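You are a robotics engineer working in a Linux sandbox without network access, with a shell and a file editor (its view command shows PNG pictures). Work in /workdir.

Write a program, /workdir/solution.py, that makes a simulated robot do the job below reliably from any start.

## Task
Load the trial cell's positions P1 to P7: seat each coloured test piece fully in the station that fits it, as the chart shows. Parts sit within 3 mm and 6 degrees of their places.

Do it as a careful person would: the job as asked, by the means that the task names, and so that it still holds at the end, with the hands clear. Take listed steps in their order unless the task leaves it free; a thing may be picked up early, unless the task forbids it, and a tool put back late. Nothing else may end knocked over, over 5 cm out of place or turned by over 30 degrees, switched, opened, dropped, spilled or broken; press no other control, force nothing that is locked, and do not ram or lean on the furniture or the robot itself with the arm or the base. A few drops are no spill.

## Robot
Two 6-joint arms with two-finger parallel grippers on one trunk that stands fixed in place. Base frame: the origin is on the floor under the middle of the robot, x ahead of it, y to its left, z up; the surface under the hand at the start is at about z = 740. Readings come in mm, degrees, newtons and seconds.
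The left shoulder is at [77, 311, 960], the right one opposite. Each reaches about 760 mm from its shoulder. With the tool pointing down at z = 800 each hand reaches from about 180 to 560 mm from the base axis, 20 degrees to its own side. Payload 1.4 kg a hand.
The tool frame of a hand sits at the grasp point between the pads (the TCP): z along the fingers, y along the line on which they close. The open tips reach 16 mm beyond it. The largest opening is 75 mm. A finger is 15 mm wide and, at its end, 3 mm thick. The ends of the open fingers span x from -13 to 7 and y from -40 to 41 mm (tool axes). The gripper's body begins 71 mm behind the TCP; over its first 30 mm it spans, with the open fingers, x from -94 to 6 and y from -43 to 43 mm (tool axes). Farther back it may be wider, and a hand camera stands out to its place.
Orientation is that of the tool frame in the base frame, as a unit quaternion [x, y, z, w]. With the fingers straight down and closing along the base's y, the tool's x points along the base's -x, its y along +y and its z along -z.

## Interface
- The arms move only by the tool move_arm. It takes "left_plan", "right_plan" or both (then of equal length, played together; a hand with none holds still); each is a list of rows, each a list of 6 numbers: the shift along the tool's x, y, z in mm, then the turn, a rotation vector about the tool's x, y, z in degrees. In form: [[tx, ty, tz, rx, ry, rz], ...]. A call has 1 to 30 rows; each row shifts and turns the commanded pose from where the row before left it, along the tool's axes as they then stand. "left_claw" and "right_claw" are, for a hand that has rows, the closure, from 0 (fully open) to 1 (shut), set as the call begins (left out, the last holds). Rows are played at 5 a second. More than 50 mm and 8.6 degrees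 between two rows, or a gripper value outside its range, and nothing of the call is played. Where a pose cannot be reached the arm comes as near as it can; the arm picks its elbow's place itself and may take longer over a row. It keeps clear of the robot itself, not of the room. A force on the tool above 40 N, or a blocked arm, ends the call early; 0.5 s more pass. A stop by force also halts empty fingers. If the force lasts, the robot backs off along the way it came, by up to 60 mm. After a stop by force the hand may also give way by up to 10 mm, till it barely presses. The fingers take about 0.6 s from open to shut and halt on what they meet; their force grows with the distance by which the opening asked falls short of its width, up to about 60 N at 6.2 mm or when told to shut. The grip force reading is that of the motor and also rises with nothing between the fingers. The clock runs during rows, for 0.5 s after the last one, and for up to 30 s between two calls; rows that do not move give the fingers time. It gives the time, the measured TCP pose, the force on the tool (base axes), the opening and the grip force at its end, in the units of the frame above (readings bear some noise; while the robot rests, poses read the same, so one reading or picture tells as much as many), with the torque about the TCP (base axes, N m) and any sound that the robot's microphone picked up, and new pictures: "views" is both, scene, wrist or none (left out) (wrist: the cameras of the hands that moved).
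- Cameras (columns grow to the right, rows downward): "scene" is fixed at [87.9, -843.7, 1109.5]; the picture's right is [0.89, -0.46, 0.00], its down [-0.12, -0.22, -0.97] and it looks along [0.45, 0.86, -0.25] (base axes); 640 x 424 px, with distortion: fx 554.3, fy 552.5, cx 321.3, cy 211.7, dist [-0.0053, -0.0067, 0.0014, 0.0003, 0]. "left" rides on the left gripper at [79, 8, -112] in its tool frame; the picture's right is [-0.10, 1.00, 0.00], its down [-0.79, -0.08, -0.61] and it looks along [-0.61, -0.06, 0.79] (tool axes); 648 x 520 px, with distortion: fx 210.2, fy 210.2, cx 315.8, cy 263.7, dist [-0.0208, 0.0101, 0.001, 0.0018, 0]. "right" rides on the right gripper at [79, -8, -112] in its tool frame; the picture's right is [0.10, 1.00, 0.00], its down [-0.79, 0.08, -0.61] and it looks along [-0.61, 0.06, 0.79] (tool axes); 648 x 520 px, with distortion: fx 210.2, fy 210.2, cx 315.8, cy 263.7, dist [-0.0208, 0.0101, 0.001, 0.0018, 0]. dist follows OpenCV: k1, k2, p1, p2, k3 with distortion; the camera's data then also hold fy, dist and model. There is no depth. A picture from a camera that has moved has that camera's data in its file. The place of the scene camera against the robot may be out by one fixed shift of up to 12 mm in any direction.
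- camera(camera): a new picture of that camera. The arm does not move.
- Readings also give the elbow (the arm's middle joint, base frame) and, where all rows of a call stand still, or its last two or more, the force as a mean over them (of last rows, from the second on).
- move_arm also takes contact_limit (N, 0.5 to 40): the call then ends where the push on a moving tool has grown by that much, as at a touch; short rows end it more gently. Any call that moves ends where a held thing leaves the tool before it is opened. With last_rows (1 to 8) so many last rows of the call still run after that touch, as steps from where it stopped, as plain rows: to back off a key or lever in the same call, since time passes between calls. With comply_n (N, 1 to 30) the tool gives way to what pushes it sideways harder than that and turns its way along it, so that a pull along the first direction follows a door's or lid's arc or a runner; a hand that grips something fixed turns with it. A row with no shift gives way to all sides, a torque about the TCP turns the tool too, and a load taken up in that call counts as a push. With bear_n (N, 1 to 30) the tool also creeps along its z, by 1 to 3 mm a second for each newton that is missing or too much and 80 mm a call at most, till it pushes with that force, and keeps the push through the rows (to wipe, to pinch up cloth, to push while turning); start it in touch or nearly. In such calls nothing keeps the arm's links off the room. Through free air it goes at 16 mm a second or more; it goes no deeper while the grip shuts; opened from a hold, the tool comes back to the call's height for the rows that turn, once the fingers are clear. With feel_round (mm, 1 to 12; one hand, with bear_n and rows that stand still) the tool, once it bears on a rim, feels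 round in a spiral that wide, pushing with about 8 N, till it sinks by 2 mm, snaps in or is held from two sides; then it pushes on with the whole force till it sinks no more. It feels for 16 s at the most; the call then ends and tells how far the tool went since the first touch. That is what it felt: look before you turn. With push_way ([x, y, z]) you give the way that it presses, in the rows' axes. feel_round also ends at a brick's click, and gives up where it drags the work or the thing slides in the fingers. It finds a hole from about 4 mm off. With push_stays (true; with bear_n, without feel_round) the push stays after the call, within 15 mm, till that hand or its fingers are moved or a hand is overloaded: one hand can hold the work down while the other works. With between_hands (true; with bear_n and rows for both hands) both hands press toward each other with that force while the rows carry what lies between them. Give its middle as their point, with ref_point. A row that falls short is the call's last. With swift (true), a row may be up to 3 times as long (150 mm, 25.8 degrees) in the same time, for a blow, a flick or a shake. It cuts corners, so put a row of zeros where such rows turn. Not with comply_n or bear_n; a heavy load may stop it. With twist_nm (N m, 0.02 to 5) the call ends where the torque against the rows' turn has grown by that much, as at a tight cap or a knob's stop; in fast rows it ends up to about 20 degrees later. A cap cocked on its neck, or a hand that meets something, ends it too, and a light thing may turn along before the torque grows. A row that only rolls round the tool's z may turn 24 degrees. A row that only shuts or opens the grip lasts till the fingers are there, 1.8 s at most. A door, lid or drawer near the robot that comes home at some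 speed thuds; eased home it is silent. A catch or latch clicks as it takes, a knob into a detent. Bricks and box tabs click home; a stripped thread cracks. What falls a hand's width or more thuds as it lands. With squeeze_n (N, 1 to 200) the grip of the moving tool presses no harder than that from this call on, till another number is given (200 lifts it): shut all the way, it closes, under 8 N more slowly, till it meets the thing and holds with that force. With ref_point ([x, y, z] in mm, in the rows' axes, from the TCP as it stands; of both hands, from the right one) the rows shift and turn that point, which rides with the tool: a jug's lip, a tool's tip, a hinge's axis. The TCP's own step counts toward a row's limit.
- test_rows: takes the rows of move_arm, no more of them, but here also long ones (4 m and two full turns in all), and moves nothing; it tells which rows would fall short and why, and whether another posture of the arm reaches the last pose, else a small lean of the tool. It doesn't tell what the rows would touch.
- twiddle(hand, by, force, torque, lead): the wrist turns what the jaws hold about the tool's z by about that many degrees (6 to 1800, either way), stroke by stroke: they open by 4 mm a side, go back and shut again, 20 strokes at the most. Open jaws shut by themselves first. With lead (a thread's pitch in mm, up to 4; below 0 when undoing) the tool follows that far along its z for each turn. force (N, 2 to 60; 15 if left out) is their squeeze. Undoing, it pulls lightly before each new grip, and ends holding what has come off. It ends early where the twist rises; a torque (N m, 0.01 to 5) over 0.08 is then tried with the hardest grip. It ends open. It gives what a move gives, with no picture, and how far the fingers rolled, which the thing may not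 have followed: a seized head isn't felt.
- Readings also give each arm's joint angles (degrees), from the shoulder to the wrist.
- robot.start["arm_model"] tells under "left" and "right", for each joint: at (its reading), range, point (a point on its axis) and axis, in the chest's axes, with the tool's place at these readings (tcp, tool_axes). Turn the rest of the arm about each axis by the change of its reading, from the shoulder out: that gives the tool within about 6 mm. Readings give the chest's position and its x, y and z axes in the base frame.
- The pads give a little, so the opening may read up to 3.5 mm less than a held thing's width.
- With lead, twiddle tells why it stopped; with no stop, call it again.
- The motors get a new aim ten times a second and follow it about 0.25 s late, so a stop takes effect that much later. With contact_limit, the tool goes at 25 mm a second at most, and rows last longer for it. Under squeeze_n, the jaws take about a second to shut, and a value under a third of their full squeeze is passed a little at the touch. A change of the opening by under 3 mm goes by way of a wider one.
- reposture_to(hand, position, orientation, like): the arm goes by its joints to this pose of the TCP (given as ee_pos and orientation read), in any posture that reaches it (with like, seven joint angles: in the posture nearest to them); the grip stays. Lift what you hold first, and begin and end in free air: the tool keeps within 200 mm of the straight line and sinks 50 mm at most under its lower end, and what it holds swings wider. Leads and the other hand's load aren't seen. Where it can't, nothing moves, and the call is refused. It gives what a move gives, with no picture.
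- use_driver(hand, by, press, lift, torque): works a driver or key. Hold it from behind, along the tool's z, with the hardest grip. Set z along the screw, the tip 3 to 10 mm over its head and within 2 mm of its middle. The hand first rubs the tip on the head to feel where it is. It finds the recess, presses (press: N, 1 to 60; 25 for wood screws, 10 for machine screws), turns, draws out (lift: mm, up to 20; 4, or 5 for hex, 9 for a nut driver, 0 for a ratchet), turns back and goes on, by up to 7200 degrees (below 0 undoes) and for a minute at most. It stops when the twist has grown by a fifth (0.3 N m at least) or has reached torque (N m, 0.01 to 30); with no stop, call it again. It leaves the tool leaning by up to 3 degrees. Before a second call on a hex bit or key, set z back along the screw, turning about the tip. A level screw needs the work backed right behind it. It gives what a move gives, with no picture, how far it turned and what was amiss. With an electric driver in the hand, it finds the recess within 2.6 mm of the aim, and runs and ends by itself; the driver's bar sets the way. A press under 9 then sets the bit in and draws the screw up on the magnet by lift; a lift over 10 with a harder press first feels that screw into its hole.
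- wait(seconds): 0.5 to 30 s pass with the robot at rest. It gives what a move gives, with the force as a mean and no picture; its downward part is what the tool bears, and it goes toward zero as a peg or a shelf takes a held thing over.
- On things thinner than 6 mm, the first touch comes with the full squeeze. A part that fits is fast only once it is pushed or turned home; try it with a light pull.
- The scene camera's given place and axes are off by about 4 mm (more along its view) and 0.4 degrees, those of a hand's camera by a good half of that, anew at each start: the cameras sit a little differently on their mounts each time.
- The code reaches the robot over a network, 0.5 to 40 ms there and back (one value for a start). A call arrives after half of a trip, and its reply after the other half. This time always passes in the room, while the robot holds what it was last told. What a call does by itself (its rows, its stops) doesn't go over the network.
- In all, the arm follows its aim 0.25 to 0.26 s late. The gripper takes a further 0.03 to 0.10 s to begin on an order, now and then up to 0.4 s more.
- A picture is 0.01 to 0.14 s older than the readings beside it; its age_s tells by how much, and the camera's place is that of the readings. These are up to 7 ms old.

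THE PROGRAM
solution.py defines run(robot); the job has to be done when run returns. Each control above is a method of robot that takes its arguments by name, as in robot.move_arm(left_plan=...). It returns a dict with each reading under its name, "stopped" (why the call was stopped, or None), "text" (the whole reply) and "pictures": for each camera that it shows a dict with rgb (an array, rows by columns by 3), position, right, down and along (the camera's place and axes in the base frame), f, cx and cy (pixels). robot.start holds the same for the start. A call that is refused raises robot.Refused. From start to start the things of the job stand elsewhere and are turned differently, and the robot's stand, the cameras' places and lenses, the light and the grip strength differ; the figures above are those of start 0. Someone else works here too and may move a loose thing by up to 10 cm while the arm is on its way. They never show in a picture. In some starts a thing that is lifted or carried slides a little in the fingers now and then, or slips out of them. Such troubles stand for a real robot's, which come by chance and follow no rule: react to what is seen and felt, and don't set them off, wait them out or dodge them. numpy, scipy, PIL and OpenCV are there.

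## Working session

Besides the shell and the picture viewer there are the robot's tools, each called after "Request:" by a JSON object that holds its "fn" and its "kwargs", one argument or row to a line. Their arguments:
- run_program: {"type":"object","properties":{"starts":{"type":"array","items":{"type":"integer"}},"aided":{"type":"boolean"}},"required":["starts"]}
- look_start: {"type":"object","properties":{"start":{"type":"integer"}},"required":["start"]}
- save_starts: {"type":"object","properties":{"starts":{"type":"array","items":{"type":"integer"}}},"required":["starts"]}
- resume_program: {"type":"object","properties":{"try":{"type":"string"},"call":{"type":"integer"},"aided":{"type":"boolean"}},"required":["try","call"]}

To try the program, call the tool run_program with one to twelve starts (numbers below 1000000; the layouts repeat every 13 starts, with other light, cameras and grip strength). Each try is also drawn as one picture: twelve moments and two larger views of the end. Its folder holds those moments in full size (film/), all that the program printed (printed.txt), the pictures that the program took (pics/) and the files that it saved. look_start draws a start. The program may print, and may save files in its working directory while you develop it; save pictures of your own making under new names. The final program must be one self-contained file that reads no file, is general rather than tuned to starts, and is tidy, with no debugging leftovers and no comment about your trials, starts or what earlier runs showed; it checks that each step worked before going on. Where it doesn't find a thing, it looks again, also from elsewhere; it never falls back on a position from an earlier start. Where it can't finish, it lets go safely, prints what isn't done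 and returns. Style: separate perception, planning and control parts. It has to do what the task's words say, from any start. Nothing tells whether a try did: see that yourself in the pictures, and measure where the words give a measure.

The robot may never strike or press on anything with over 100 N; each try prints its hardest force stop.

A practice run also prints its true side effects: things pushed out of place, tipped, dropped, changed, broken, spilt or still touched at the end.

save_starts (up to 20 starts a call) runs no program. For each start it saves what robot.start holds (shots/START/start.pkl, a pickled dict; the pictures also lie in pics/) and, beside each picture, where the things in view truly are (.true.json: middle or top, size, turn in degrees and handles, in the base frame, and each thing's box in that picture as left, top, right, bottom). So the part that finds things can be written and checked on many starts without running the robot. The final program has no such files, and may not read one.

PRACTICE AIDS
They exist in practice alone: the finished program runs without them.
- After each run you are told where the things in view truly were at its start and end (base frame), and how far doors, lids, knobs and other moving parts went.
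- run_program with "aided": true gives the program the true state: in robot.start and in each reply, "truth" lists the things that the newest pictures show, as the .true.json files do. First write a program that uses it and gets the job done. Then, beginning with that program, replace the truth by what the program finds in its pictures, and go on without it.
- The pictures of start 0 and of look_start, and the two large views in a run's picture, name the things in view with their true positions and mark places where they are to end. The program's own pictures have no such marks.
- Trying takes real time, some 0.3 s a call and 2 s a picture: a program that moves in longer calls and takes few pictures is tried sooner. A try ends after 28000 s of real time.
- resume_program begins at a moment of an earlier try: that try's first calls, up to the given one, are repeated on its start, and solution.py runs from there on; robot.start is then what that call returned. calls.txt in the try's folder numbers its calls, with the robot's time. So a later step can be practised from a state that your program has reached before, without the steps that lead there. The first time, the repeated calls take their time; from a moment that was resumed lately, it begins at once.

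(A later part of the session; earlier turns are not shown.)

```bash
cd /workdir && cat src/30_vision.py
```

```text
# ====================================================================================== perception

GAMMA = 2.2


def white_of(picture):
    """The colour that grey has in this camera."""
    rgb = picture["rgb"].reshape(-1, 3).astype(np.float32)
    grey = rgb[(rgb.min(1) > 50) & (rgb.max(1) < 245) & (np.ptp(rgb, axis=1) < .25 * rgb.max(1))]
    return np.median(grey / grey.mean(1, keepdims=True), 0) if len(grey) else np.ones(3, np.float32)


class View:
    """A picture with its lens, its pose in the cell and the things that hide parts of it."""

    def __init__(self, picture, white):
        self.light = cv2.GaussianBlur((picture["rgb"].astype(np.float32) / white) ** GAMMA, (0, 0), .5)
        self.image = self.light ** (1 / GAMMA)
        self.size = np.array(self.image.shape[1::-1])
        self.focal = np.array([picture["f"], picture.get("fy", picture["f"])])
        self.centre = np.array([picture["cx"], picture["cy"]])
        self.lens = np.array(picture.get("dist", [0] * 5), float)
        left, _, right = np.linalg.svd(np.array([picture[key] for key in ("right", "down", "along")]).T)
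        self.given = shift(*picture["position"])
        self.given[:3, :3] = left @ right
        self.pose = self.given
        self.robot = []         # the robot's own solids, in the camera's frame
        self.registered = False

    def pixels(self, local):
        flat = local[..., :2] / np.maximum(local[..., 2:], 1.)
        x, y = flat[..., 0], flat[..., 1]
        k1, k2, p1, p2, k3 = self.lens
        r2 = np.minimum(x * x + y * y, 6)
        gain = 1 + r2 * (k1 + r2 * (k2 + r2 * k3))
        bent = np.stack([x * gain + 2 * p1 * x * y + p2 * (r2 + 2 * x * x),
                         y * gain + 2 * p2 * x * y + p1 * (r2 + 2 * y * y)], -1)
        return np.clip(bent * self.focal + self.centre, -2e4, 2e4)

    def shows(self, local):
        uv = self.pixels(local)
        inside = (uv > 4).all(-1) & (uv < self.size - 5).all(-1)
        return inside & (norm(local[..., :2], axis=-1) < 2.2 * local[..., 2])

    def project(self, points):
        return self.pixels(carry(inv(self.pose), points))

    def grain(self, pose):
        """Millimetres per pixel at a thing with this pose."""
        return norm(pose[:3, 3] - self.pose[:3, 3]) / self.focal[0]

    def on_level(self, uv, z):
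        """Where a pixel's ray meets a level plane of the cell; None if it does not."""
        matrix = np.c_[np.diag(np.r_[self.focal, 0])[:, :2], np.r_[self.centre, 1]]
        flat = cv2.undistortPoints(np.array(uv, float).reshape(1, 1, 2), matrix, self.lens).ravel()
        way = self.pose[:3, :3] @ np.r_[flat, 1]
        length = (z - self.pose[Z, 3]) / way[Z]
        return self.pose[:3, 3] + length * way if length > 0 else None

    def sample(self, image, uv):
        """An image's values at pixels that are given in rows."""
        if not uv.size:
            return np.zeros(uv.shape[:-1] + image.shape[2:])
        rows = uv.reshape(-1, *uv.shape[-2:]).astype(np.float32)
        values = cv2.remap(np.asarray(image, np.float32), rows, None, cv2.INTER_LINEAR, borderMode=cv2.BORDER_REPLICATE)
        return values.reshape(uv.shape[:-1] + image.shape[2:])

    def at(self, image, pose, points):
        """An image's values at points of a frame that has this pose in the camera; 0 out of view."""
        local = carry(pose, points)
        return self.sample(image, self.pixels(local)) * self.shows(local)

    def cover(self, solids, pose=None, grow=0):
        """Mask of solids that are given in the cell, or in a frame with this pose in the camera."""
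        mask = np.zeros(self.size[::-1], np.uint8)
        pose = inv(self.pose) if pose is None else pose
        for solid in solids:
            local = carry(pose, solid.corners)
            if (local[:, Z] > 5).any():
                behind = local[:, Z] <= 5
                local = np.vstack([local[~behind], *(towards_lens(local[~behind], b) for b in local[behind])])
                fill_hull(mask, self.pixels(local))
        return cv2.dilate(mask, np.ones((2 * grow + 1,) * 2, np.uint8)) > 0

    @cached_property
    def robot_mask(self):
        return self.cover(self.robot, EYE, grow=1)

    @cached_property
    def hsv(self):
        return cv2.cvtColor(self.image / 255, cv2.COLOR_RGB2HSV)

    def hue_match(self, hue, tolerance):
        off = np.abs((self.hsv[..., 0] - hue + 180) % 360 - 180)
        return ramp(off, 1.25 * tolerance, .75 * tolerance) * ramp(self.hsv[..., 2], .04, .1)

    @cached_property
    def blueness(self):
        """How much each pixel has the colour of the plate."""
        return self.hue_match(PLATE_HUE, 30) * ramp(self.hsv[..., 1], .14, .26)

    def tint(self, piece):
        """How much each pixel has the piece's colour, from 0 to 1; None for the white piece."""
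        if piece.hue is None:
            return None
        saturation = self.hsv[..., 1]
        gaps = [abs(piece.hue - other.hue) for other in PIECES if other is not piece and other.hue is not None]
        tint = self.hue_match(piece.hue, min(30, min(gaps) / 2)) * ramp(saturation, .2, .38)
        if abs(piece.hue - PLATE_HUE) < 30:
            tint = np.where(self.cover([PLATE], grow=2), tint * ramp(saturation, .48, .62), tint)
        return tint

    @cached_property
    def whiteness(self):
        """How much each pixel outshines the table, leaving out the labels and the metal that may glint."""
        light, plain = self.hsv[..., 2], (self.hsv[..., 1] < .18) & ~self.robot_mask
        on_table = plain & self.cover([TABLE])
        round_about = cv2.medianBlur((255 * light.clip(0, 1)).astype(np.uint8), 121) / 255
        table = np.maximum(round_about, np.median(light[on_table]) if on_table.any() else 1)
        return (ramp(light / table, 1.1, 1.25) * plain * ~self.cover(BRIGHT_PARTS, grow=2)).astype(np.float32)

    def marks_of(self, piece):
        """How surely each pixel shows the piece, and how surely it does not."""
        tint = self.tint(piece)
        if tint is None:
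            return self.whiteness, ramp(self.hsv[..., 1], .18, .3)
        rail = self.cover(RAIL_FRAME if abs(piece.hue - RAIL_HUE) < 30 else [], grow=2)
        return tint * ~rail, 1 - self.hue_match(piece.hue, 30) * ramp(self.hsv[..., 1], .15, .3)

    def level_map(self, image, xs, ys, z):
        """The image as it would lie on a level plane of the cell, and which of that is in view."""
        x, y = np.meshgrid(xs, ys, indexing="ij")
        local = carry(inv(self.pose), np.stack([x, y, np.full_like(x, z)], -1))
        return self.sample(image, self.pixels(local)), self.shows(local)


def towards_lens(points, behind):
    """Where the lines from the points to one behind the camera come close to the lens."""
    part = (points[:, Z:] - 5) / (points[:, Z:] - behind[Z])
    return points + part * (behind - points)


def fill_hull(mask, uv, value=1):
    hull = cv2.convexHull(np.round(uv * 8).astype(np.int32))
    cv2.fillConvexPoly(mask, hull, value, shift=3)


# ---- fitting a shape to the edges in a picture

EDGE_NOISE = .7


@dataclass
class Fit:
    change: np.ndarray       # the correction that was found, as a pose
    information: np.ndarray  # how firmly the picture fixes it
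    quality: float           # the share of the expected edge points that lie on an edge
    count: int


def find_edges(view, uv, normals, kinds, reach, tint=None, outer=None):
    """The offset along each normal to the likeliest edge, and that edge's strength."""
    steps = np.arange(-reach - 1.5, reach + 1.51, .5)
    across = uv[:, None] + steps[:, None] * normals[:, None]
    tangents = (normals[:, ::-1] * [1, -1])[:, None]
    linear = sum(view.sample(view.light, across + k * tangents) for k in (-1, 0, 1)) / 3
    profile = linear ** (1 / GAMMA)
    slope = profile[:, 3:-1] - profile[:, 1:-3]
    strength = np.sqrt(np.square(slope).mean(2))
    strength[kinds == BRIGHT_INSIDE] = slope[kinds == BRIGHT_INSIDE].mean(2).clip(0)
    light = np.pad(profile[kinds == BRIGHT_LINE].mean(2), ((0, 0), (2, 2)), mode="edge")
    strength[kinds == BRIGHT_LINE] = (light[:, 4:-4] - np.maximum(light[:, :-8], light[:, 8:])).clip(0)
    offsets, middle = steps[3:-3], strength[:, 1:-1]
    peaks = (middle >= strength[:, :-2]) & (middle > strength[:, 2:]) & (middle > 3.5)
    score = peaks * np.sqrt(middle) * np.exp(-.5 * (offsets / (.6 * reach)) ** 2)
    if tint is not None:
        colour = view.sample(tint, across)
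        fall = (colour[:, :-6] - colour[:, 6:]).clip(0)
        score *= np.where(outer[:, None], .25 + fall, 1)
    rows, best = np.arange(len(uv)), score.argmax(1)
    found, peak = score[rows, best] > 0, middle[rows, best]
    # A lens blurs light, not grey values: the edge's true middle is where the light changes fastest.
    steepness = np.where((kinds == BRIGHT_LINE)[:, None], strength, norm(linear[:, 3:-1] - linear[:, 1:-3], axis=2))
    best = np.clip(best - 1 + steepness[rows[:, None], best[:, None] + [0, 1, 2]].argmax(1), 0, len(offsets) - 1)
    before, top, after = (steepness[rows, best + k] for k in range(3))
    between = np.clip(.25 * (before - after) / np.minimum(before - 2 * top + after, -1e-6), -.25, .25)
    return np.where(found, offsets[best] + between, 0), np.where(found, peak, 0)


def fit_edges(view, shape, pivot, placing, covariance, reaches, blockers=(), tint=None, start=None):
    """Finds the change for which the shape, at pivot @ change @ placing in the camera, fits the picture.

    The covariance tells how large a change is likely; blockers are solids in the camera's frame."""
    prior = inv(covariance)
    change = np.zeros(6) if start is None else np.array(start, float)
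    for turn, reach in enumerate(reaches):
        in_pivot = pose_of(change) @ placing
        in_camera = pivot @ in_pivot
        if turn in (0, len(reaches) - 2):
            points, along, kinds, outer = shape.edges_seen_from(inv(in_camera)[:3, 3])
            local = carry(in_camera, points)
            seen = np.flatnonzero(view.shows(local))
            for solid in (*view.robot, *blockers):
                seen = seen[~solid.hides(np.zeros(3), local[seen])]
            points, along, kinds, outer = points[seen], along[seen], kinds[seen], outer[seen]
        if len(points) < 12:
            return Fit(EYE, np.zeros((6, 6)), 0., 0)
        local = carry(in_camera, points)
        uv = view.pixels(local)
        normals = unit(view.pixels(carry(in_camera, points + .5 * along)) - uv)[:, ::-1] * [1, -1]
        offsets, strength = find_edges(view, uv, normals, kinds, reach, tint, outer)
        pull = normals * view.focal / local[:, Z:]
        pull = np.c_[pull, -dot(pull, local[:, :2]) / local[:, Z]] @ pivot[:3, :3]
        slopes = np.c_[pull, np.radians(np.cross(carry(in_pivot, points) - change[:3], pull))]
        trust = ramp(strength, 0, 25) * np.where(kinds >= BRIGHT_INSIDE, 3, 1) / EDGE_NOISE ** 2
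        step = np.zeros(6)
        for width in (.5, .5, .3, .2, .2, .2):
            weighted = slopes.T * trust / (1 + ((offsets - slopes @ step) / (width * reach)) ** 2)
            information = weighted @ slopes
            step = np.linalg.solve(information + prior, weighted @ offsets - prior @ change)
        change += step
    on_edge = (strength > 0) & (np.abs(offsets - slopes @ step) < .8)
    quality = np.average(on_edge, weights=np.where(kinds >= BRIGHT_INSIDE, 3, 1))
    return Fit(pose_of(change), information, quality, len(points))


# ---- finding the cell

CELL_QUALITY = .6


def find_plate(views):
    """Roughly where the blue plate lies, as a pose in the frame in which the views' poses are given."""
    step, half = 5., 300.
    axis = np.arange(-1000, 1001, step)
    evidence = np.zeros((len(axis), len(axis)), np.float32)
    for view in views:
        flat, shown = view.level_map((view.blueness - .25) * ~view.robot_mask, axis, axis, 0.)
        evidence += flat * shown
    x, y = np.meshgrid(*[np.arange(-half, half + 1, step)] * 2, indexing="ij")
    guesses = []
    for yaw in range(-90, 91, 3):
        cos, sin = spin(Z, yaw)[:2, X]
        u, v = x * cos + y * sin, y * cos - x * sin
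        beyond = np.maximum(np.maximum(PLATE_X[0] - u, u - PLATE_X[1]), np.abs(v) - PLATE_Y[1])
        template = np.select([beyond < 0, beyond < 30], [1, -1.5]).astype(np.float32)
        score = cv2.matchTemplate(evidence, template, cv2.TM_CCORR)
        i, j = np.unravel_index(score.argmax(), score.shape)
        guesses.append((score[i, j], shift(axis[i] + half, axis[j] + half) @ spin(Z, yaw)))
    return max(guesses, key=lambda guess: guess[0])[1]


def colour_misfit(view):
    """A measure of how ill poses of the cell in the camera suit the blue of the plate and the yellow of the rail."""
    floor = grid(np.arange(PLATE_X[0] - 27, PLATE_X[1], 18), np.arange(-252, 253, 18), [1.])
    for solid in (*CELL.solids, *(around(card.corners, 3) for card in LABEL_CARDS)):
        floor = floor[~solid.hides(view.pose[:3, 3], floor)]
    labels = np.array([card.middle for card in LABEL_CARDS[::2]])
    blue = cv2.blur((view.blueness - .5) * ~view.robot_mask, (3, 3))
    yellow = cv2.blur(view.hue_match(RAIL_HUE, 15) * ramp(view.hsv[..., 1], .3, .5), (5, 5))
    beside = off_plate(floor) > 0
    terms = (blue, floor[beside], 1), (blue, floor[~beside], -1), (blue, labels, 5), (yellow, RAIL_POINTS, -2)
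    return lambda cells: sum(weight * view.at(image, cells, points).sum(-1) for image, points, weight in terms)


def search_cell(view):
    """The camera's pose in the cell when its present estimate may be far off, or None."""
    doubt, fits = np.array([40, 40, 30, 4, 4, 5]), []
    for cell in random_search(colour_misfit(view), inv(view.pose), 1000, 14, doubt,
                              np.geomspace(.4, .06, 14)[:, None] * doubt):
        fit = fit_edges(view, CELL, cell, EYE, spread(30, 30, 20, 4, 4, 4), (12, 9, 6, 4, 3, 2, 2))
        fits.append((fit.quality * (fit.count > 200), inv(cell @ fit.change)))
        if fits[-1][0] > CELL_QUALITY + .15:
            break
    quality, pose = max(fits, key=lambda found: found[0])
    return pose if quality > CELL_QUALITY else None


def fit_cell(view, covariance, blockers):
    """The fit that corrects a view's pose by the cell's edges, or None. The search widens till one holds."""
    def fit_from(start, looseness, reaches):
        fit = fit_edges(view, CELL, EYE, inv(view.pose), looseness * covariance, reaches, blockers, start=start)
        wanted = CELL_QUALITY + (looseness > 1) * .06 * (1 + ramp(fit.count, 1200, 400))
        dbg("fit", fit)
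        return fit, fit.quality > wanted and fit.count > (200 if looseness > 1 else 80)

    if np.diag(covariance)[:3].max() < 4 ** 2:
        for looseness, reaches in ((1, (5, 3, 2, 2)), (25, (14, 10, 7, 5, 3, 2, 2))):
            fit, holds = fit_from(None, looseness, reaches)
            if holds or fit.count < 200:
                return fit if holds else None
    found = search_cell(view)
    fit, holds = fit_from(None if found is None else vector_of(inv(found) @ view.pose), 25, (7, 5, 3, 2, 2))
< truncated lines 296-347 >
...ount)
        return misses[0], np.moveaxis(misses[1:] - misses[0], 0, -1) / .01

    def camera(self, hand, joints, lag, mount):
        """The expected pose of a hand's camera, and its covariance."""
        pose = self.tool(hand, joints, lag) @ mount
        slopes = self.linearised(hand, joints[None], lag[None], mount, pose)[1][0]
        return pose, slopes @ self.covariance @ slopes.T + 2 * self.LEFT_OVER

    def add(self, hand, joints, lag, mount, measured, information):
        weight = information @ inv(np.eye(6) + self.LEFT_OVER @ information)
        self.sightings[hand].append((joints, lag, mount, measured, weight))
        for _ in range(2):
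            normal, pull = self.prior.copy(), self.prior @ (self.usual - self.values)
            for name, sightings in self.sightings.items():
                if sightings:
                    *seen, weights = (np.array(column) for column in zip(*sightings))
                    misses, slopes = self.linearised(name, *seen)
                    oddness = np.einsum("ni,nij,nj->n", misses, weights, misses)
                    weights = weights / (1 + oddness / 60 * (len(sightings) > 4))[:, None, None]
                    weighted = np.einsum("nik,nij->nkj", slopes, weights)
                    normal += np.einsum("nkj,njl->kl", weighted, slopes)
                    pull -= np.einsum("nkj,nj->k", weighted, misses)
            self.covariance = inv(normal)
            self.values = self.values + self.covariance @ pull


def gravity_levers(hand, joints):
    """How far the hand's weight hangs out from joints 2, 3 and 4, against a middling posture."""
    elbow, bend, _, tool = arm_frames(hand, joints)
    points = np.stack([carry(tool, np.array([[-20., 0., -120.]]))[..., 0, :], elbow[..., :3, 3], bend[..., :3, 3]])
    heading = np.radians(-SIDES[hand] * joints[..., 0])
    outward = np.stack([np.cos(heading), np.sin(heading)], -1)
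    weight, at_elbow, at_bend = dot((points - shoulder_of(hand))[..., :2], outward)
    return np.stack([(weight - SHOULDER_OUT) / 400, (weight - at_elbow) / 250, (weight - at_bend) / 100], -1)


# ---- finding the pieces

PIECE_QUALITY, HELD_QUALITY = .5, .72
WHOLE_TABLE = np.array([TABLE_X, TABLE_Y]).T


@dataclass
class Sighting:
    pose: np.ndarray
    score: float
    grain: float        # mm per pixel
    flat: bool = True   # whether the piece was taken to rest on a level floor

    @property
    def worth(self):
        return self.score - .08 * self.grain


def floor_under(x, y):
    """The level on which a loose piece would rest here."""
    return np.where((PLATE_X[0] < x) & (x < PLATE_X[1]) & (np.abs(y) < PLATE_Y[1]), 0., TABLE_LEVEL)


def off_plate(points):
    """How far points lie beside the plate; 0 over it."""
    return PLATE.distance(points * [1, 1, 0])


def on_table(x, y):
    """Whether a loose piece may be here: on the table and not in the chart."""
    return (TABLE_X[0] < x) & (x < TABLE_X[1]) & (np.abs(y) < TABLE_Y[1]) & ((x < 230) | (np.abs(y) > 380))


def resting(piece, turn, x, y):
    """The pose of a piece that lies at this place under this turn."""
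    return shift(x, y, floor_under(x, y) - carry(turn, piece.shape.corners)[:, Z].min()) @ turn


def stencil(view, piece, pose):
    """A mask of the piece's outline, and its corner in the picture."""
    outlines = [view.project(carry(pose, solid.corners)) for solid in piece.shape.solids]
    corner = np.floor(np.vstack(outlines).min(0))
    mask = np.zeros(np.clip(np.vstack(outlines).max(0) - corner + 2, 2, 400).astype(int)[::-1], np.float32)
    for outline in outlines:
        fill_hull(mask, outline - corner)
    return mask, corner


def colour_patches(view, piece, tint, area):
    """Places within the area where the picture has about a piece's worth of its colour."""
    patches = cv2.morphologyEx((tint > .5).astype(np.uint8), cv2.MORPH_OPEN, np.ones((2, 2)))
    _, _, sizes, middles = cv2.connectedComponentsWithStats(cv2.morphologyEx(patches, cv2.MORPH_CLOSE, np.ones((3, 3))))
    places = []
    for size, uv in zip(sizes[1:, cv2.CC_STAT_AREA], middles[1:]):
        place = view.on_level(uv, TABLE_LEVEL + 22) if size > 15 else None
        if place is not None and on_table(*place[:2]) and (area[0] < place[:2]).all() and (place[:2] < area[1]).all():
            share = size / stencil(view, piece, resting(piece, EYE, *place[:2]))[0].sum().clip(1)
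            if .15 < share < 3.5:
                places.append((abs(np.log(share)), place))
    return [place for _, place in sorted(places, key=lambda entry: entry[0])[:3]]


def coloured_guesses(view, piece, hidden, area):
    """Resting poses of a coloured piece, each with how well its outline covers the colour."""
    tint = view.marks_of(piece)[0]
    turns = [spin(Z, yaw) @ rest for k, rest in enumerate(piece.rests)
             for yaw in (np.arange(0, 180, 15.) if k else piece.yaws)]
    for middle in colour_patches(view, piece, tint, area):
        span = int(90 * view.focal[0] / max(carry(inv(view.pose), middle[None])[0, Z], 60)) + 6
        origin = np.round(view.project(middle[None])[0]) - span
        window = np.stack(np.meshgrid(*[np.arange(2 * span)] * 2), -1) + origin
        inside = (window >= 0).all(-1) & (window < view.size).all(-1)
        colour, bare = (view.sample(image, window) * inside for image in (tint, (1 - tint) * ~hidden))
        guesses = []
        for turn in turns:
            pose = resting(piece, turn, *middle[:2])
            mask, corner = stencil(view, piece, pose)
            if max(mask.shape) >= 2 * span:
                continue
            hits, misses = (cv2.matchTemplate(image, mask, cv2.TM_CCORR) for image in (colour, bare))
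            row, column = np.unravel_index((hits - .7 * misses).argmax(), hits.shape)
            near = colour[max(row - 6, 0):row + mask.shape[0] + 6, max(column - 6, 0):column + mask.shape[1] + 6]
            place = view.on_level(view.project(pose[None, :3, 3])[0] + origin + [column, row] - corner, pose[Z, 3])
            if place is not None:
                overlap = hits[row, column] / max(near.sum() + misses[row, column], .6 * mask.sum())
                guesses.append((overlap, resting(piece, turn, *place[:2])))
        yield from sorted(guesses, key=lambda guess: -guess[0])[:5]


def white_guesses(view, piece, hidden, area):
    """Resting poses of the link: its top is brighter than all round it, with two dark holes if upright."""
    step, border = 2., 20
    xs, ys = (np.arange(low - border * step, high + border * step, step) for low, high in area.T)
    x, y = np.meshgrid(xs[border:-border], ys[border:-border], indexing="ij")
    brightness = np.where(hidden | view.cover(LABEL_CARDS, grow=1), np.nan, view.image.min(2) + 10)
    guesses = [], []
    for floor in (TABLE_LEVEL, 0.):
        light, shown = view.level_map(brightness, xs, ys, floor + 23)
        light = np.log(np.where(shown, light, np.nan))
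        possible = on_table(x, y) & (floor_under(x, y) == floor)
        for yaw in np.arange(0, 180, 10.) if possible.any() else ():
            def at(*points):
                offsets = border + np.round(np.array(points) @ spin(Z, yaw)[:2, :2].T / step).astype(int)
                return np.array([light[i:i + x.shape[0], j:j + x.shape[1]] for i, j in offsets])

            def darker(points, contrast):
                return np.nan_to_num(np.clip((face - at(*points)) / contrast, -1, 1), nan=.3)

            face = at((0, 0), (7, 5), (7, -5), (-7, 5), (-7, -5)).min(0)
            ring = darker([(u, v) for u in (-22, 0, 22) for v in (-17, 17)] + [(-38, 0), (38, 0)], .1).mean(0)
            upright = .55 * ring + .45 * darker([(-19, 0), (19, 0)], .3).min(0)
            lying = .9 * ring - darker([(-26, 0), (-17, 0), (17, 0), (26, 0)], .15).max(0).clip(0)
            for rest, score, found in zip(piece.rests, (upright, lying), guesses):
                score = cv2.blur(np.where(possible & np.isfinite(face), score, 0).astype(np.float32), (2, 2))
                best = np.unravel_index(score.argmax(), score.shape)
                found.append((score[best], resting(piece, spin(Z, yaw) @ rest, x[best], y[best])))
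    return [guess for found in guesses for guess in sorted(found, key=lambda guess: -guess[0])[:5]]


def blockers_near(view, pose, others):
    """The solids of the cell and of other pieces that may hide a thing at this pose, in the camera's frame."""
    return [solid.placed(inv(view.pose)) for solid in (*CELL.solids, *others)
            if norm(solid.middle - pose[:3, 3]) < solid.radius + 200]


def refine_piece(view, piece, pose, covariance, reaches, others, tint, start=None):
    """Fits a piece that is near this pose in the cell; the covariance is in the cell's axes."""
    middle = shift(*pose[:3, 3])
    fit = fit_edges(view, piece.shape, inv(view.pose) @ middle, inv(middle) @ pose, covariance, reaches,
                    blockers_near(view, pose, others), tint, start)
    return changed(pose, fit.change), fit


def colour_share(view, piece, pose, others, tint):
    """How much of what should show of a piece at this pose has its colour."""
    local = carry(inv(view.pose) @ pose, .75 * piece.shape.samples[0])
    local = local[view.shows(local)]
    for solid in (*view.robot, *blockers_near(view, pose, others)):
        local = local[~solid.hides(np.zeros(3), local)]
    return view.sample(tint, view.pixels(local)).mean() if len(local) > 10 else 0.


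def find_piece(view, piece, others=(), near=None, radius=130.):
    """The best sighting of a loose piece in this view, or None. Others are solids that may hide it."""
    area = WHOLE_TABLE if near is None else np.array([near[:2] - radius, near[:2] + radius])
    tint = view.tint(piece)
    hidden = view.robot_mask | view.cover([*CELL.solids, *RAIL_FRAME, *others], grow=1)
    sightings = []
    for likeness, guess in (white_guesses if tint is None else coloured_guesses)(view, piece, hidden, area):
        if likeness > .5:
            pose, fit = refine_piece(view, piece, guess, spread(8, 8, 1, .3, .3, 12), (5, 4, 3, 2, 2), others, tint)
            grain = view.grain(pose)
            doubt = .06 * grain * (pose[Z, Z] < .9)
            if fit.quality > PIECE_QUALITY:
                sightings.append(Sighting(pose, (likeness + fit.quality) / 2 - doubt, grain))
    return max(sightings, key=lambda sighting: sighting.score, default=None)


# ---- finding a piece that may lean on something, from several views

class Silhouette:
    """What one view shows of a piece round a point: how far its colour reaches, and where it is not."""

    DIRECTIONS = circle(1, 16)

    def __init__(self, view, piece, middle, others):
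        self.view, self.piece, self.grain = view, piece, view.grain(shift(*middle))
        sure, bare = view.marks_of(piece)
        eye, solids = view.pose[:3, 3], [*CELL.solids, *others]
        in_front = [solid for solid in solids if solid.distance(eye) < norm(middle - eye)]
        self.bare = (bare * ~(view.robot_mask | view.cover(in_front, grow=1))).astype(np.float32)
        coloured = cv2.morphologyEx((sure > .5).astype(np.uint8), cv2.MORPH_OPEN, np.ones((3, 3)))
        patches = cv2.connectedComponents(coloured)[1]
        near = np.setdiff1d(patches[view.cover([around([middle], 18)])], 0)
        pixels = np.argwhere(np.isin(patches, near))[:, ::-1]
        self.reach = (pixels @ self.DIRECTIONS.T).max(0) if len(pixels) else None

    def misfit(self, poses):
        """By about how many millimetres the piece at these poses differs from what is seen."""
        shape = self.piece.shape
        inner = self.view.project(carry(poses, .85 * shape.samples[0][::4]))
        spill = self.view.sample(self.bare, inner).mean(-1)
        if self.reach is None:
            return 12 * spill
        reach = (self.view.project(carry(poses, shape.corners)) @ self.DIRECTIONS.T).max(-2)
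        beyond = (reach - self.reach) * self.grain
        return 12 * spill + np.minimum(np.maximum(-beyond, .15 * beyond), 15).mean(-1)


def meeting_point(views, piece, place):
    """The point near a place on which the views agree that it has the piece's colour."""
    across = np.arange(-90, 91, 6.)
    points = grid(place[X] + across, place[Y] + across, np.arange(-4, 110, 6.))
    evidence = -.002 * points[..., Z]
    for view in views:
        size = int(24 / view.grain(shift(*place))) + 1
        evidence += np.sqrt(view.at(cv2.blur(view.marks_of(piece)[0], (size, size)), inv(view.pose), points).clip(0))
    return points[evidence.argmax()]


def tumbled_guesses(piece, middle, misfit):
    """Distinct poses of any turn near a point that have a low misfit, the best first."""
    turns = pose_of(np.c_[np.zeros((3000, 3)), Rotation.random(3000, 0).as_rotvec(degrees=True)])
    steps = np.geomspace(6, .6, 16)[:, None] * [1, 1, 1, 3, 3, 3]
    guesses = []
    for pose in random_search(misfit, moved(turns, middle), len(turns), 60, [5, 5, 5, 0, 0, 0], steps):
        if all(norm(vector_of(inv(guess) @ piece.like(pose, guess)) / [1, 1, 1, 3, 3, 3]) > 5 for guess in guesses):
            guesses.append(pose)
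    return guesses


def refine_jointly(views, piece, pose, others):
    """Fits a piece to the edges in several views at once; its pose and the quality of the fit."""
    tints = [view.tint(piece) for view in views]
    for size, reach in ((3, 6), (2, 4), (1, 3), (.3, 2)):
        freedom = spread(*size * np.array([1, 1, 1, 3, 3, 3]))
        fits = [refine_piece(view, piece, pose, freedom, (reach, reach), others, tint)[1]
                for view, tint in zip(views, tints)]
        pull = sum((fit.information + inv(freedom)) @ vector_of(fit.change) for fit in fits)
        pose = changed(pose, pose_of(np.linalg.solve(sum(fit.information for fit in fits) + inv(freedom), pull)))
    return pose, sum(fit.quality * fit.count for fit in fits) / (sum(fit.count for fit in fits) + 20)


def locate_piece(views, piece, place, others):
    """A sighting of a piece that lies near a place in any way at all, or None."""
    middle = meeting_point(views, piece, place)
    silhouettes = [Silhouette(view, piece, middle, others) for view in views]
    if sum(silhouette.reach is not None for silhouette in silhouettes) < 2:
        return None

    def misfit(poses):
        return np.mean([silhouette.misfit(poses) for silhouette in silhouettes], 0)

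    flat = filter(None, (find_piece(view, piece, others, middle, 50.) for view in views))
    guesses = [sighting.pose for sighting in flat] + tumbled_guesses(piece, middle, misfit)[:25]
    fits = [refine_jointly(views, piece, guess, others) for guess in guesses]
    score, pose = max(((quality - .05 * misfit(pose[None])[0], pose) for pose, quality in fits), key=lambda fit: fit[0])
    dbg("located", views, piece, pose, score, [(q, misfit(p[None])[0]) for p, q in fits])
    return Sighting(pose, score, views[0].grain(pose), flat=False) if score > .36 else None
```

```bash
cd /workdir && sed -n 80,225p src/40_planning.py; sed -n 294,350p src/30_vision.py
```

```text
    among_stations = ramp(off_plate(points), 40, 0)
    harm = ((points[:, Z] - TABLE_LEVEL) / 80) ** 2 + 2 * among_stations + 4 * near_edge(points)
    return harm[1:] @ norm(np.diff(points, axis=0), axis=1)


class Site:
    """What it costs one hand to hold a piece at one pose, for each grip.

    The costs begin as lower bounds; `check` makes one of them exact. The jaws may meet a piece on
    the table a little askew, as they straighten it when they close."""

    def __init__(self, planner, hand, piece, pose, grips, taking, over_floor=LEAST_CLEARANCE):
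        self.planner, self.hand, self.piece, self.grips = planner, hand, piece, grips
        self.openings = np.array([pinch.opening if taking else pinch.release for pinch in grips.pinches])
        stationed = piece.in_station(pose)
        self.upward = piece.axis if stationed else UP
        self.rise = piece.stroke + OVER_STATION if stationed else HOVER
        rocks = np.array([0, -6, 6, -12, 12] if taking and not stationed else [0])
        square = pose @ piece.symmetries @ grips.poses[:, None]
        self.options = np.concatenate([square @ spin(X, rock) for rock in rocks], 1)
        self.floor = np.full(self.options.shape[:2], -np.inf)
        for opening in np.unique(self.openings):
            chosen = (self.openings == opening)[:, None] & (self.options[..., Z, Z] < -.25)
            skin = hand_points(hand, opening)
            rows = self.options[chosen][:, Z]
            heights = rows[:, :3] @ skin[ConvexHull(skin).vertices].T + rows[:, 3:]
            self.floor[chosen] = heights.min(1) - floor_under(*pose[:2, 3])
        possible = self.floor >= over_floor
        rolled = np.abs(piece.symmetries[:, Z, Z]) < .9
        self.askew = (np.abs(rocks)[:, None] / 1.5 + ROLL_COST * rolled).ravel()
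        self.posture = np.full(self.floor.shape, np.inf)
        self.posture[possible] = planner.posture_cost(hand, self.options[possible])
        self.bounds = self.posture + self.askew + clearance_cost(self.floor, over_floor)
        self.costs = self.bounds.min(1)
        self.tools = {}

    def check(self, grip):
        if grip in self.tools:
            return
        order = np.argsort(self.bounds[grip])[:12]
        order = order[np.isfinite(self.bounds[grip, order])]
        tools = self.options[grip, order]
        lines = moved(tools, np.linspace(0, self.rise, 5)[:, None, None] * way_out(tools, self.upward))
        room = self.planner.clearance(self.hand, lines, self.openings[grip], self.piece)
        posture = np.maximum(self.posture[grip, order], self.planner.posture_cost(self.hand, lines[-1]))
        costs = posture + self.askew[order] + clearance_cost(np.minimum(room.min(0), self.floor[grip, order]))
        costs += self.planner.sight_cost(self.hand, tools, self.piece)
        self.costs[grip], self.tools[grip] = costs.min(), tools[costs.argmin()]


def cheapest_grip(*sites):
    """The grip that costs least at all these sites together: (cost, grip)."""
    while True:
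        totals = sites[0].grips.costs + sum(site.costs for site in sites)
        grip = int(totals.argmin())
        if np.isinf(totals[grip]) or all(grip in site.tools for site in sites):
            return totals[grip], grip
        for site in sites:
            if np.isfinite(sum(other.costs[grip] for other in sites)):
                site.check(grip)


@dataclass
class Transfer:
    """One pick and place: to the piece's station, or to a pose on the table if a goal is given."""
    hand: str
    pinch: Pinch
    tool: np.ndarray    # the tool's pose as it takes the piece
    upward: np.ndarray  # the direction in which the piece is lifted
    goal: np.ndarray | None
    cost: float


def transfer_between(source, target, goal, further=0.):
    cost, grip = cheapest_grip(source, target)
    if np.isinf(cost):
        return None
    return Transfer(source.hand, source.grips.pinches[grip], source.tools[grip], source.upward, goal, cost + further)


class Planner:
    """Chooses grips, viewpoints and paths from what is known of the cell, the pieces and the arms."""

    def __init__(self, calibration, places):
        self.calibration, self.places = calibration, places
        self.hands = list(SIDES)
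        self.grips = {piece: grips_of(piece) for piece in PIECES}

    # ---- costs

    def posture_cost(self, hand, tools):
        joints = self.calibration.readings_for(hand, tools)
        room = joint_room(joints)
        twisted = np.nan_to_num(((joints[..., 4] - 90) / 70) ** 2 + (joints[..., 5] / 150) ** 2)
        stretched = np.nan_to_num(np.maximum(EASY_ELBOW - joints[..., 2], 0) / 6) ** 2
        cramped = (np.maximum(22 - room, 0) / 12) ** 2
        return np.where((room < 5) | (stretched > 8), np.inf, cramped + twisted + stretched)

    def obstacles(self, hand, without):
        """Solids to keep off, each with an extra margin."""
        to_cell = inv(self.calibration.cell)
        robot = [(solid.placed(to_cell), 6) for solid in (*STAND, *PARKED_ARMS[other_hand(hand)])]
        loose = [(solid, 3) for solid in solids_of(self.places, without)]
        return [(solid, 0) for solid in FIXED_OBSTACLES] + robot + loose

    def clearance(self, hand, tools, opening, piece=None, held=None, enough=14., every=1):
        """The least distance of the hand and wrist from everything but the piece, which they may hold."""
        skin = hand_points(hand, opening)[::every]
        if held is not None:
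            skin = np.vstack([skin, carry(held, piece.shape.samples[0][::6])])
        joints = np.nan_to_num(joints_for(hand, self.calibration.cell @ tools))
        _, bend, wrist, _ = (inv(self.calibration.cell) @ frame for frame in arm_frames(hand, joints))
        motors = np.array([[0., 0., 0.], [0., 0., 65.], [50., 0., 0.]])
        points = np.concatenate([carry(tools, skin), carry(wrist, motors), bend[..., None, :3, 3]], -2)
        return self.room(hand, points, np.r_[np.where(skin[:, Z] < -45, 3, 0), 40, 38, 34, 45], piece, enough)

    def sight_cost(self, hand, tools, piece):
        """The cost of things that stand between the hand's camera and the piece."""
        points = sight_line(hand)
        return 4 * ramp(self.room(hand, carry(tools, points), np.zeros(len(points)), piece, 10.), 10, -5)

    def room(self, hand, points, radii, piece, enough, margins=True):
        """The least distance of each set of balls from everything but the piece."""
        gaps = np.minimum(points[..., Z] - TABLE_LEVEL - radii, enough)
        low, high = points - (radii + enough + 6)[:, None], points + (radii + enough + 6)[:, None]
        lowest, highest = low.reshape(-1, 3).min(0), high.reshape(-1, 3).max(0)
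        for solid, margin in self.obstacles(hand, piece):
            if (lowest < solid.high).all() and (highest > solid.low).all():
                near = np.nonzero((low < solid.high).all(-1) & (high > solid.low).all(-1))
                gaps[near] = np.minimum(gaps[near], solid.distance(points[near]) - radii[near[-1]] - margin * margins)
        return gaps.min(-1)

    # ---- picking and placing

    def pick_site(self, hand, piece, pose=None):
        return Site(self, hand, piece, self.places[piece] if pose is None else pose, self.grips[piece], taking=True)

    def place_site(self, hand, piece, goal):
        return Site(self, hand, piece, goal, self.grips[piece], taking=False)

    def free_spots(self, piece, hands, count):
        """Free places on the table that these hands reach with ease, the handiest first."""
        spots = np.stack(np.meshgrid(np.arange(-250., 110, 30), np.arange(-520., 521, 40)), -1).reshape(-1, 2)
        points = at_height(spots, TABLE_LEVEL + 5)
        gaps = np.min([solid.distance(points) for solid in (PLATE, *solids_of(self.places, piece))], 0)
        in_base = carry(self.calibration.cell, points)
    found = search_cell(view)
    fit, holds = fit_from(None if found is None else vector_of(inv(found) @ view.pose), 25, (7, 5, 3, 2, 2))
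    return fit if holds else None


def find_mount(view, tool, opening):
    """The camera's true pose on its hand, from the outline of the fingers."""
    nominal = inv(tool) @ view.given
    fit = fit_edges(view, finger_shape(opening), EYE, inv(nominal), spread(3, 3, 3, .25, .25, .25),
                    (14, 10, 6, 4, 3, 2, 2))
    dbg("mount", fit)
    return nominal @ inv(fit.change)


class Calibration:
    """Where the cell stands and how the arms differ from their readings, learnt from pictures."""

    ARM_USUAL = np.r_[np.zeros(6), .55, .25, .45, .39, 0, 0, 0, .2, .2]   # offsets, sag, wind-up
    ARM_SPREAD = np.r_[np.full(6, 2.5), np.full(3, .5), np.full(6, .15)]
    LEFT_OVER = spread(.7, .7, .7, .17, .17, .17)

    def __init__(self):
        self.prior = inv(spread(30, 30, 10, .25, .35, 4, *self.ARM_SPREAD, *self.ARM_SPREAD))
        self.restart(EYE)

    def restart(self, cell):
        self.usual = np.r_[cell[:3, 3], vector_of(spin(Y, .6) @ cell)[3:], self.ARM_USUAL, self.ARM_USUAL]
        self.values, self.covariance = self.usual.copy(), inv(self.prior)
        self.sightings = {hand: [] for hand in SIDES}

    @property
    def cell(self):
        return pose_of(self.values[:6])

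    def joint_error(self, hand, joints, lag=0., values=None):
        """True joint angles less their readings; lag is the reading less the command."""
        values = self.values if values is None else values
        arm = values[..., 6:21] if hand == "left" else values[..., 21:]
        sag = np.insert(arm[..., 6:9] * gravity_levers(hand, joints), [0, 3, 3], 0, axis=-1)
        return arm[..., :6] + sag + arm[..., 9:] * lag

    def tool(self, hand, joints, lag=0., values=None):
        """The tool's true pose in the cell at these readings."""
        cell = pose_of((self.values if values is None else values)[..., :6])
        return inv(cell) @ tool_at(hand, joints + self.joint_error(hand, joints, lag, values))

    def readings_for(self, hand, tool):
        true = joints_for(hand, self.cell @ tool)
        return true - self.joint_error(hand, true)

    def linearised(self, hand, joints, lag, mount, measured):
        """The cameras' modelled poses against the measured ones, and the slopes of that."""
        trials = self.values + np.vstack([np.zeros(len(self.values)), .01 * np.eye(len(self.values))])
        misses = vector_of(inv(measured) @ self.tool(hand, joints, lag, trials[:, None]) @ mount)
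        return misses[0], np.moveaxis(misses[1:] - misses[0], 0, -1) / .01

    def camera(self, hand, joints, lag, mount):
```

```bash
cd /workdir && cat dev/vw.py dev/rec.py; grep -n "STAND" -A6 src/20_models.py | head -40; python3 dev/vw.py 030_start95 75 76 77 78 81 82; ls runs/030_start95
```

```text
"""python3 dev/vw.py RUN n1 n2 .. -> v/g.png : whole pictures of these views with the cell's edges"""
import sys; sys.path.insert(0,'/workdir/dev')
from rec import *; import sol; from sol import *
def views(run):
    out={}
    for r in load(run):
        if r[1]=='view':
            _,_,n,h,pic,wh,pose,info,reg,mount,q,c,op,pl,vals=r
            out[n]=dict(t=r[0],hand=h,pic=pic,white=wh,pose=pose,reg=reg,mount=mount,q=q,c=c,op=op,places={p:pl[p.name] for p in PIECES if p.name in pl},vals=vals)
    return out
def make(d):
    pic=dict(d['pic']);pic['rgb']=cv2.imdecode(pic['png'],1);v=View(pic,d['white']);v.pose=d['pose'];v.registered=d['reg']
    v.robot=[s.placed(inv(d['mount'])) for s in hand_solids(d['op'])];return v
def draw(v,shapes,k=1):
    im=(255*(v.image.clip(0,255)/255)**.7).astype(np.uint8);im=cv2.resize(im,None,fx=k,fy=k,interpolation=cv2.INTER_CUBIC)
    for shape,P,col in shapes:
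        pts=shape.edges_seen_from((inv(P)@v.pose)[:3,3])[0];loc=carry(inv(v.pose)@P,pts);ok=v.shows(loc)
        for s in v.robot: ok&=~s.hides(np.zeros(3),loc)
        for p in (v.pixels(loc[ok])+.5)*k-.5: cv2.circle(im,tuple((p*8).astype(int)),3,col,-1,cv2.LINE_AA,3)
    return im
if __name__=='__main__':
    V=views(sys.argv[1]);ims=[]
    for n in map(int,sys.argv[2:]):
        v=make(V[n]);ims.append(draw(v,[(CELL,EYE,(0,255,255))]+[(p.shape,P,(0,255,0)) for p,P in V[n]['places'].items()]))
    while len(ims)%2 and len(ims)>1: ims.append(ims[0]*0)
    cv2.imwrite('/workdir/v/g.png',(np.vstack([np.hstack(ims[k:k+2]) for k in range(0,len(ims),2)]))[...,::-1])
import pickle,numpy as np
np.set_printoptions(precision=2,suppress=True,linewidth=170)
def load(run):
    out=[]
    with open(f'/workdir/runs/{run}/rec.pkl','rb') as f:
        while True:
            try: out.append(pickle.load(f))
            except EOFError: break
    return out
253:STANDING_OR_LYING = spin(X, [0, 90])
254-ON_ANY_FACE = np.array([EYE, spin(X, 90), spin(Y, 90)])
255-PIECES = [
256:    Piece("red slug", 2, peg(circle(17), 54, 2.4), turns_about(Z, 24, X), STANDING_OR_LYING,
257-          [Pinch(EYE, 34, (0, 50)), Pinch(END_TO_END, 54, (21, 21))], (12, 17, 22), STATIONS[0] @ shift(z=9), 18, 1.9),
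258:    Piece("blue block", 218, peg(rectangle(28, 28), 54, 2.7), turns_about(Z, 4, X), STANDING_OR_LYING,
259-          [Pinch(EYE, 28, (24, 50)), Pinch(END_TO_END, 54, (24, 24)), *across_corners(45, 38.5, 50, (0, -15, 15))],
260-          (12, 17, 22), STATIONS[1] @ shift(z=9), 18, 1.6),
261:    Piece("green bush", 135, peg(circle(17), 44, 1., [circle(10.5)]), turns_about(Z, 24, X), STANDING_OR_LYING,
262-          [Pinch(EYE, 34, (0, 42)), Pinch(END_TO_END, 44, (24, 24))], (8, 15), STATIONS[2] @ shift(z=23), 31.6, .9),
263:    Piece("yellow plug", 45, peg(circle(15, 6), 56, 2.1), turns_about(Z, 6, X), STANDING_OR_LYING,
264-          [Pinch(EYE, 26, (13, 52)), Pinch(END_TO_END, 56, (20, 20)), *across_corners(0, 29.5, 52, (0,))],
265-          (13, 18, 23), STATIONS[3] @ shift(z=10), 18, 1.2),
266-    Piece("orange shaft", 21, shaft_shape(), turns_about(X, 8, Z), EYE[None],
267-          [Pinch(EYE, 30, (32, 12))], (7, 10), STATIONS[4] @ shift(z=7), 21.9, 1.4),
268-    Piece("purple key", 273, peg(rectangle(44, 16), 48, 2.4), turns_about(Z, 2, X), ON_ANY_FACE,
269-          [Pinch(EYE, 16, (40, 44)), Pinch(LENGTHWISE, 44, (12, 44), .3), Pinch(END_TO_END, 48, (40, 12)),
--
273:          turns_about(Z, 2, X), STANDING_OR_LYING,
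274-          [Pinch(EYE, 24, (54, 20)), Pinch(LENGTHWISE, 64, (14, 20), 9, 11.), Pinch(END_TO_END, 22, (54, 20))],
275-          (10, 13), STATIONS[6] @ shift(z=11), 18.6, .9),
276-]
277-
278-
279-# ---- the robot; its hand is given in the tool frame
--
346:STAND = [block((-85, 160), (-432, 432), (808, 868)), block((-40, 40), (-40, 40), (868, 1600)),
347-         *(block((10, 110), (y - 50, y + 50), (868, 1020)) for y in (-300, 300))]
348-
349-
350-def arm_solids(hand, joints):
351-    """Rough base-frame bodies of an arm: upper arm, forearm, wrist, gripper and camera."""
352-    elbow, bend, wrist, tool = arm_frames(hand, joints)
calls.txt
dbg
film
film.png
log.txt
pics
printed.txt
rec.pkl
solution.py
```

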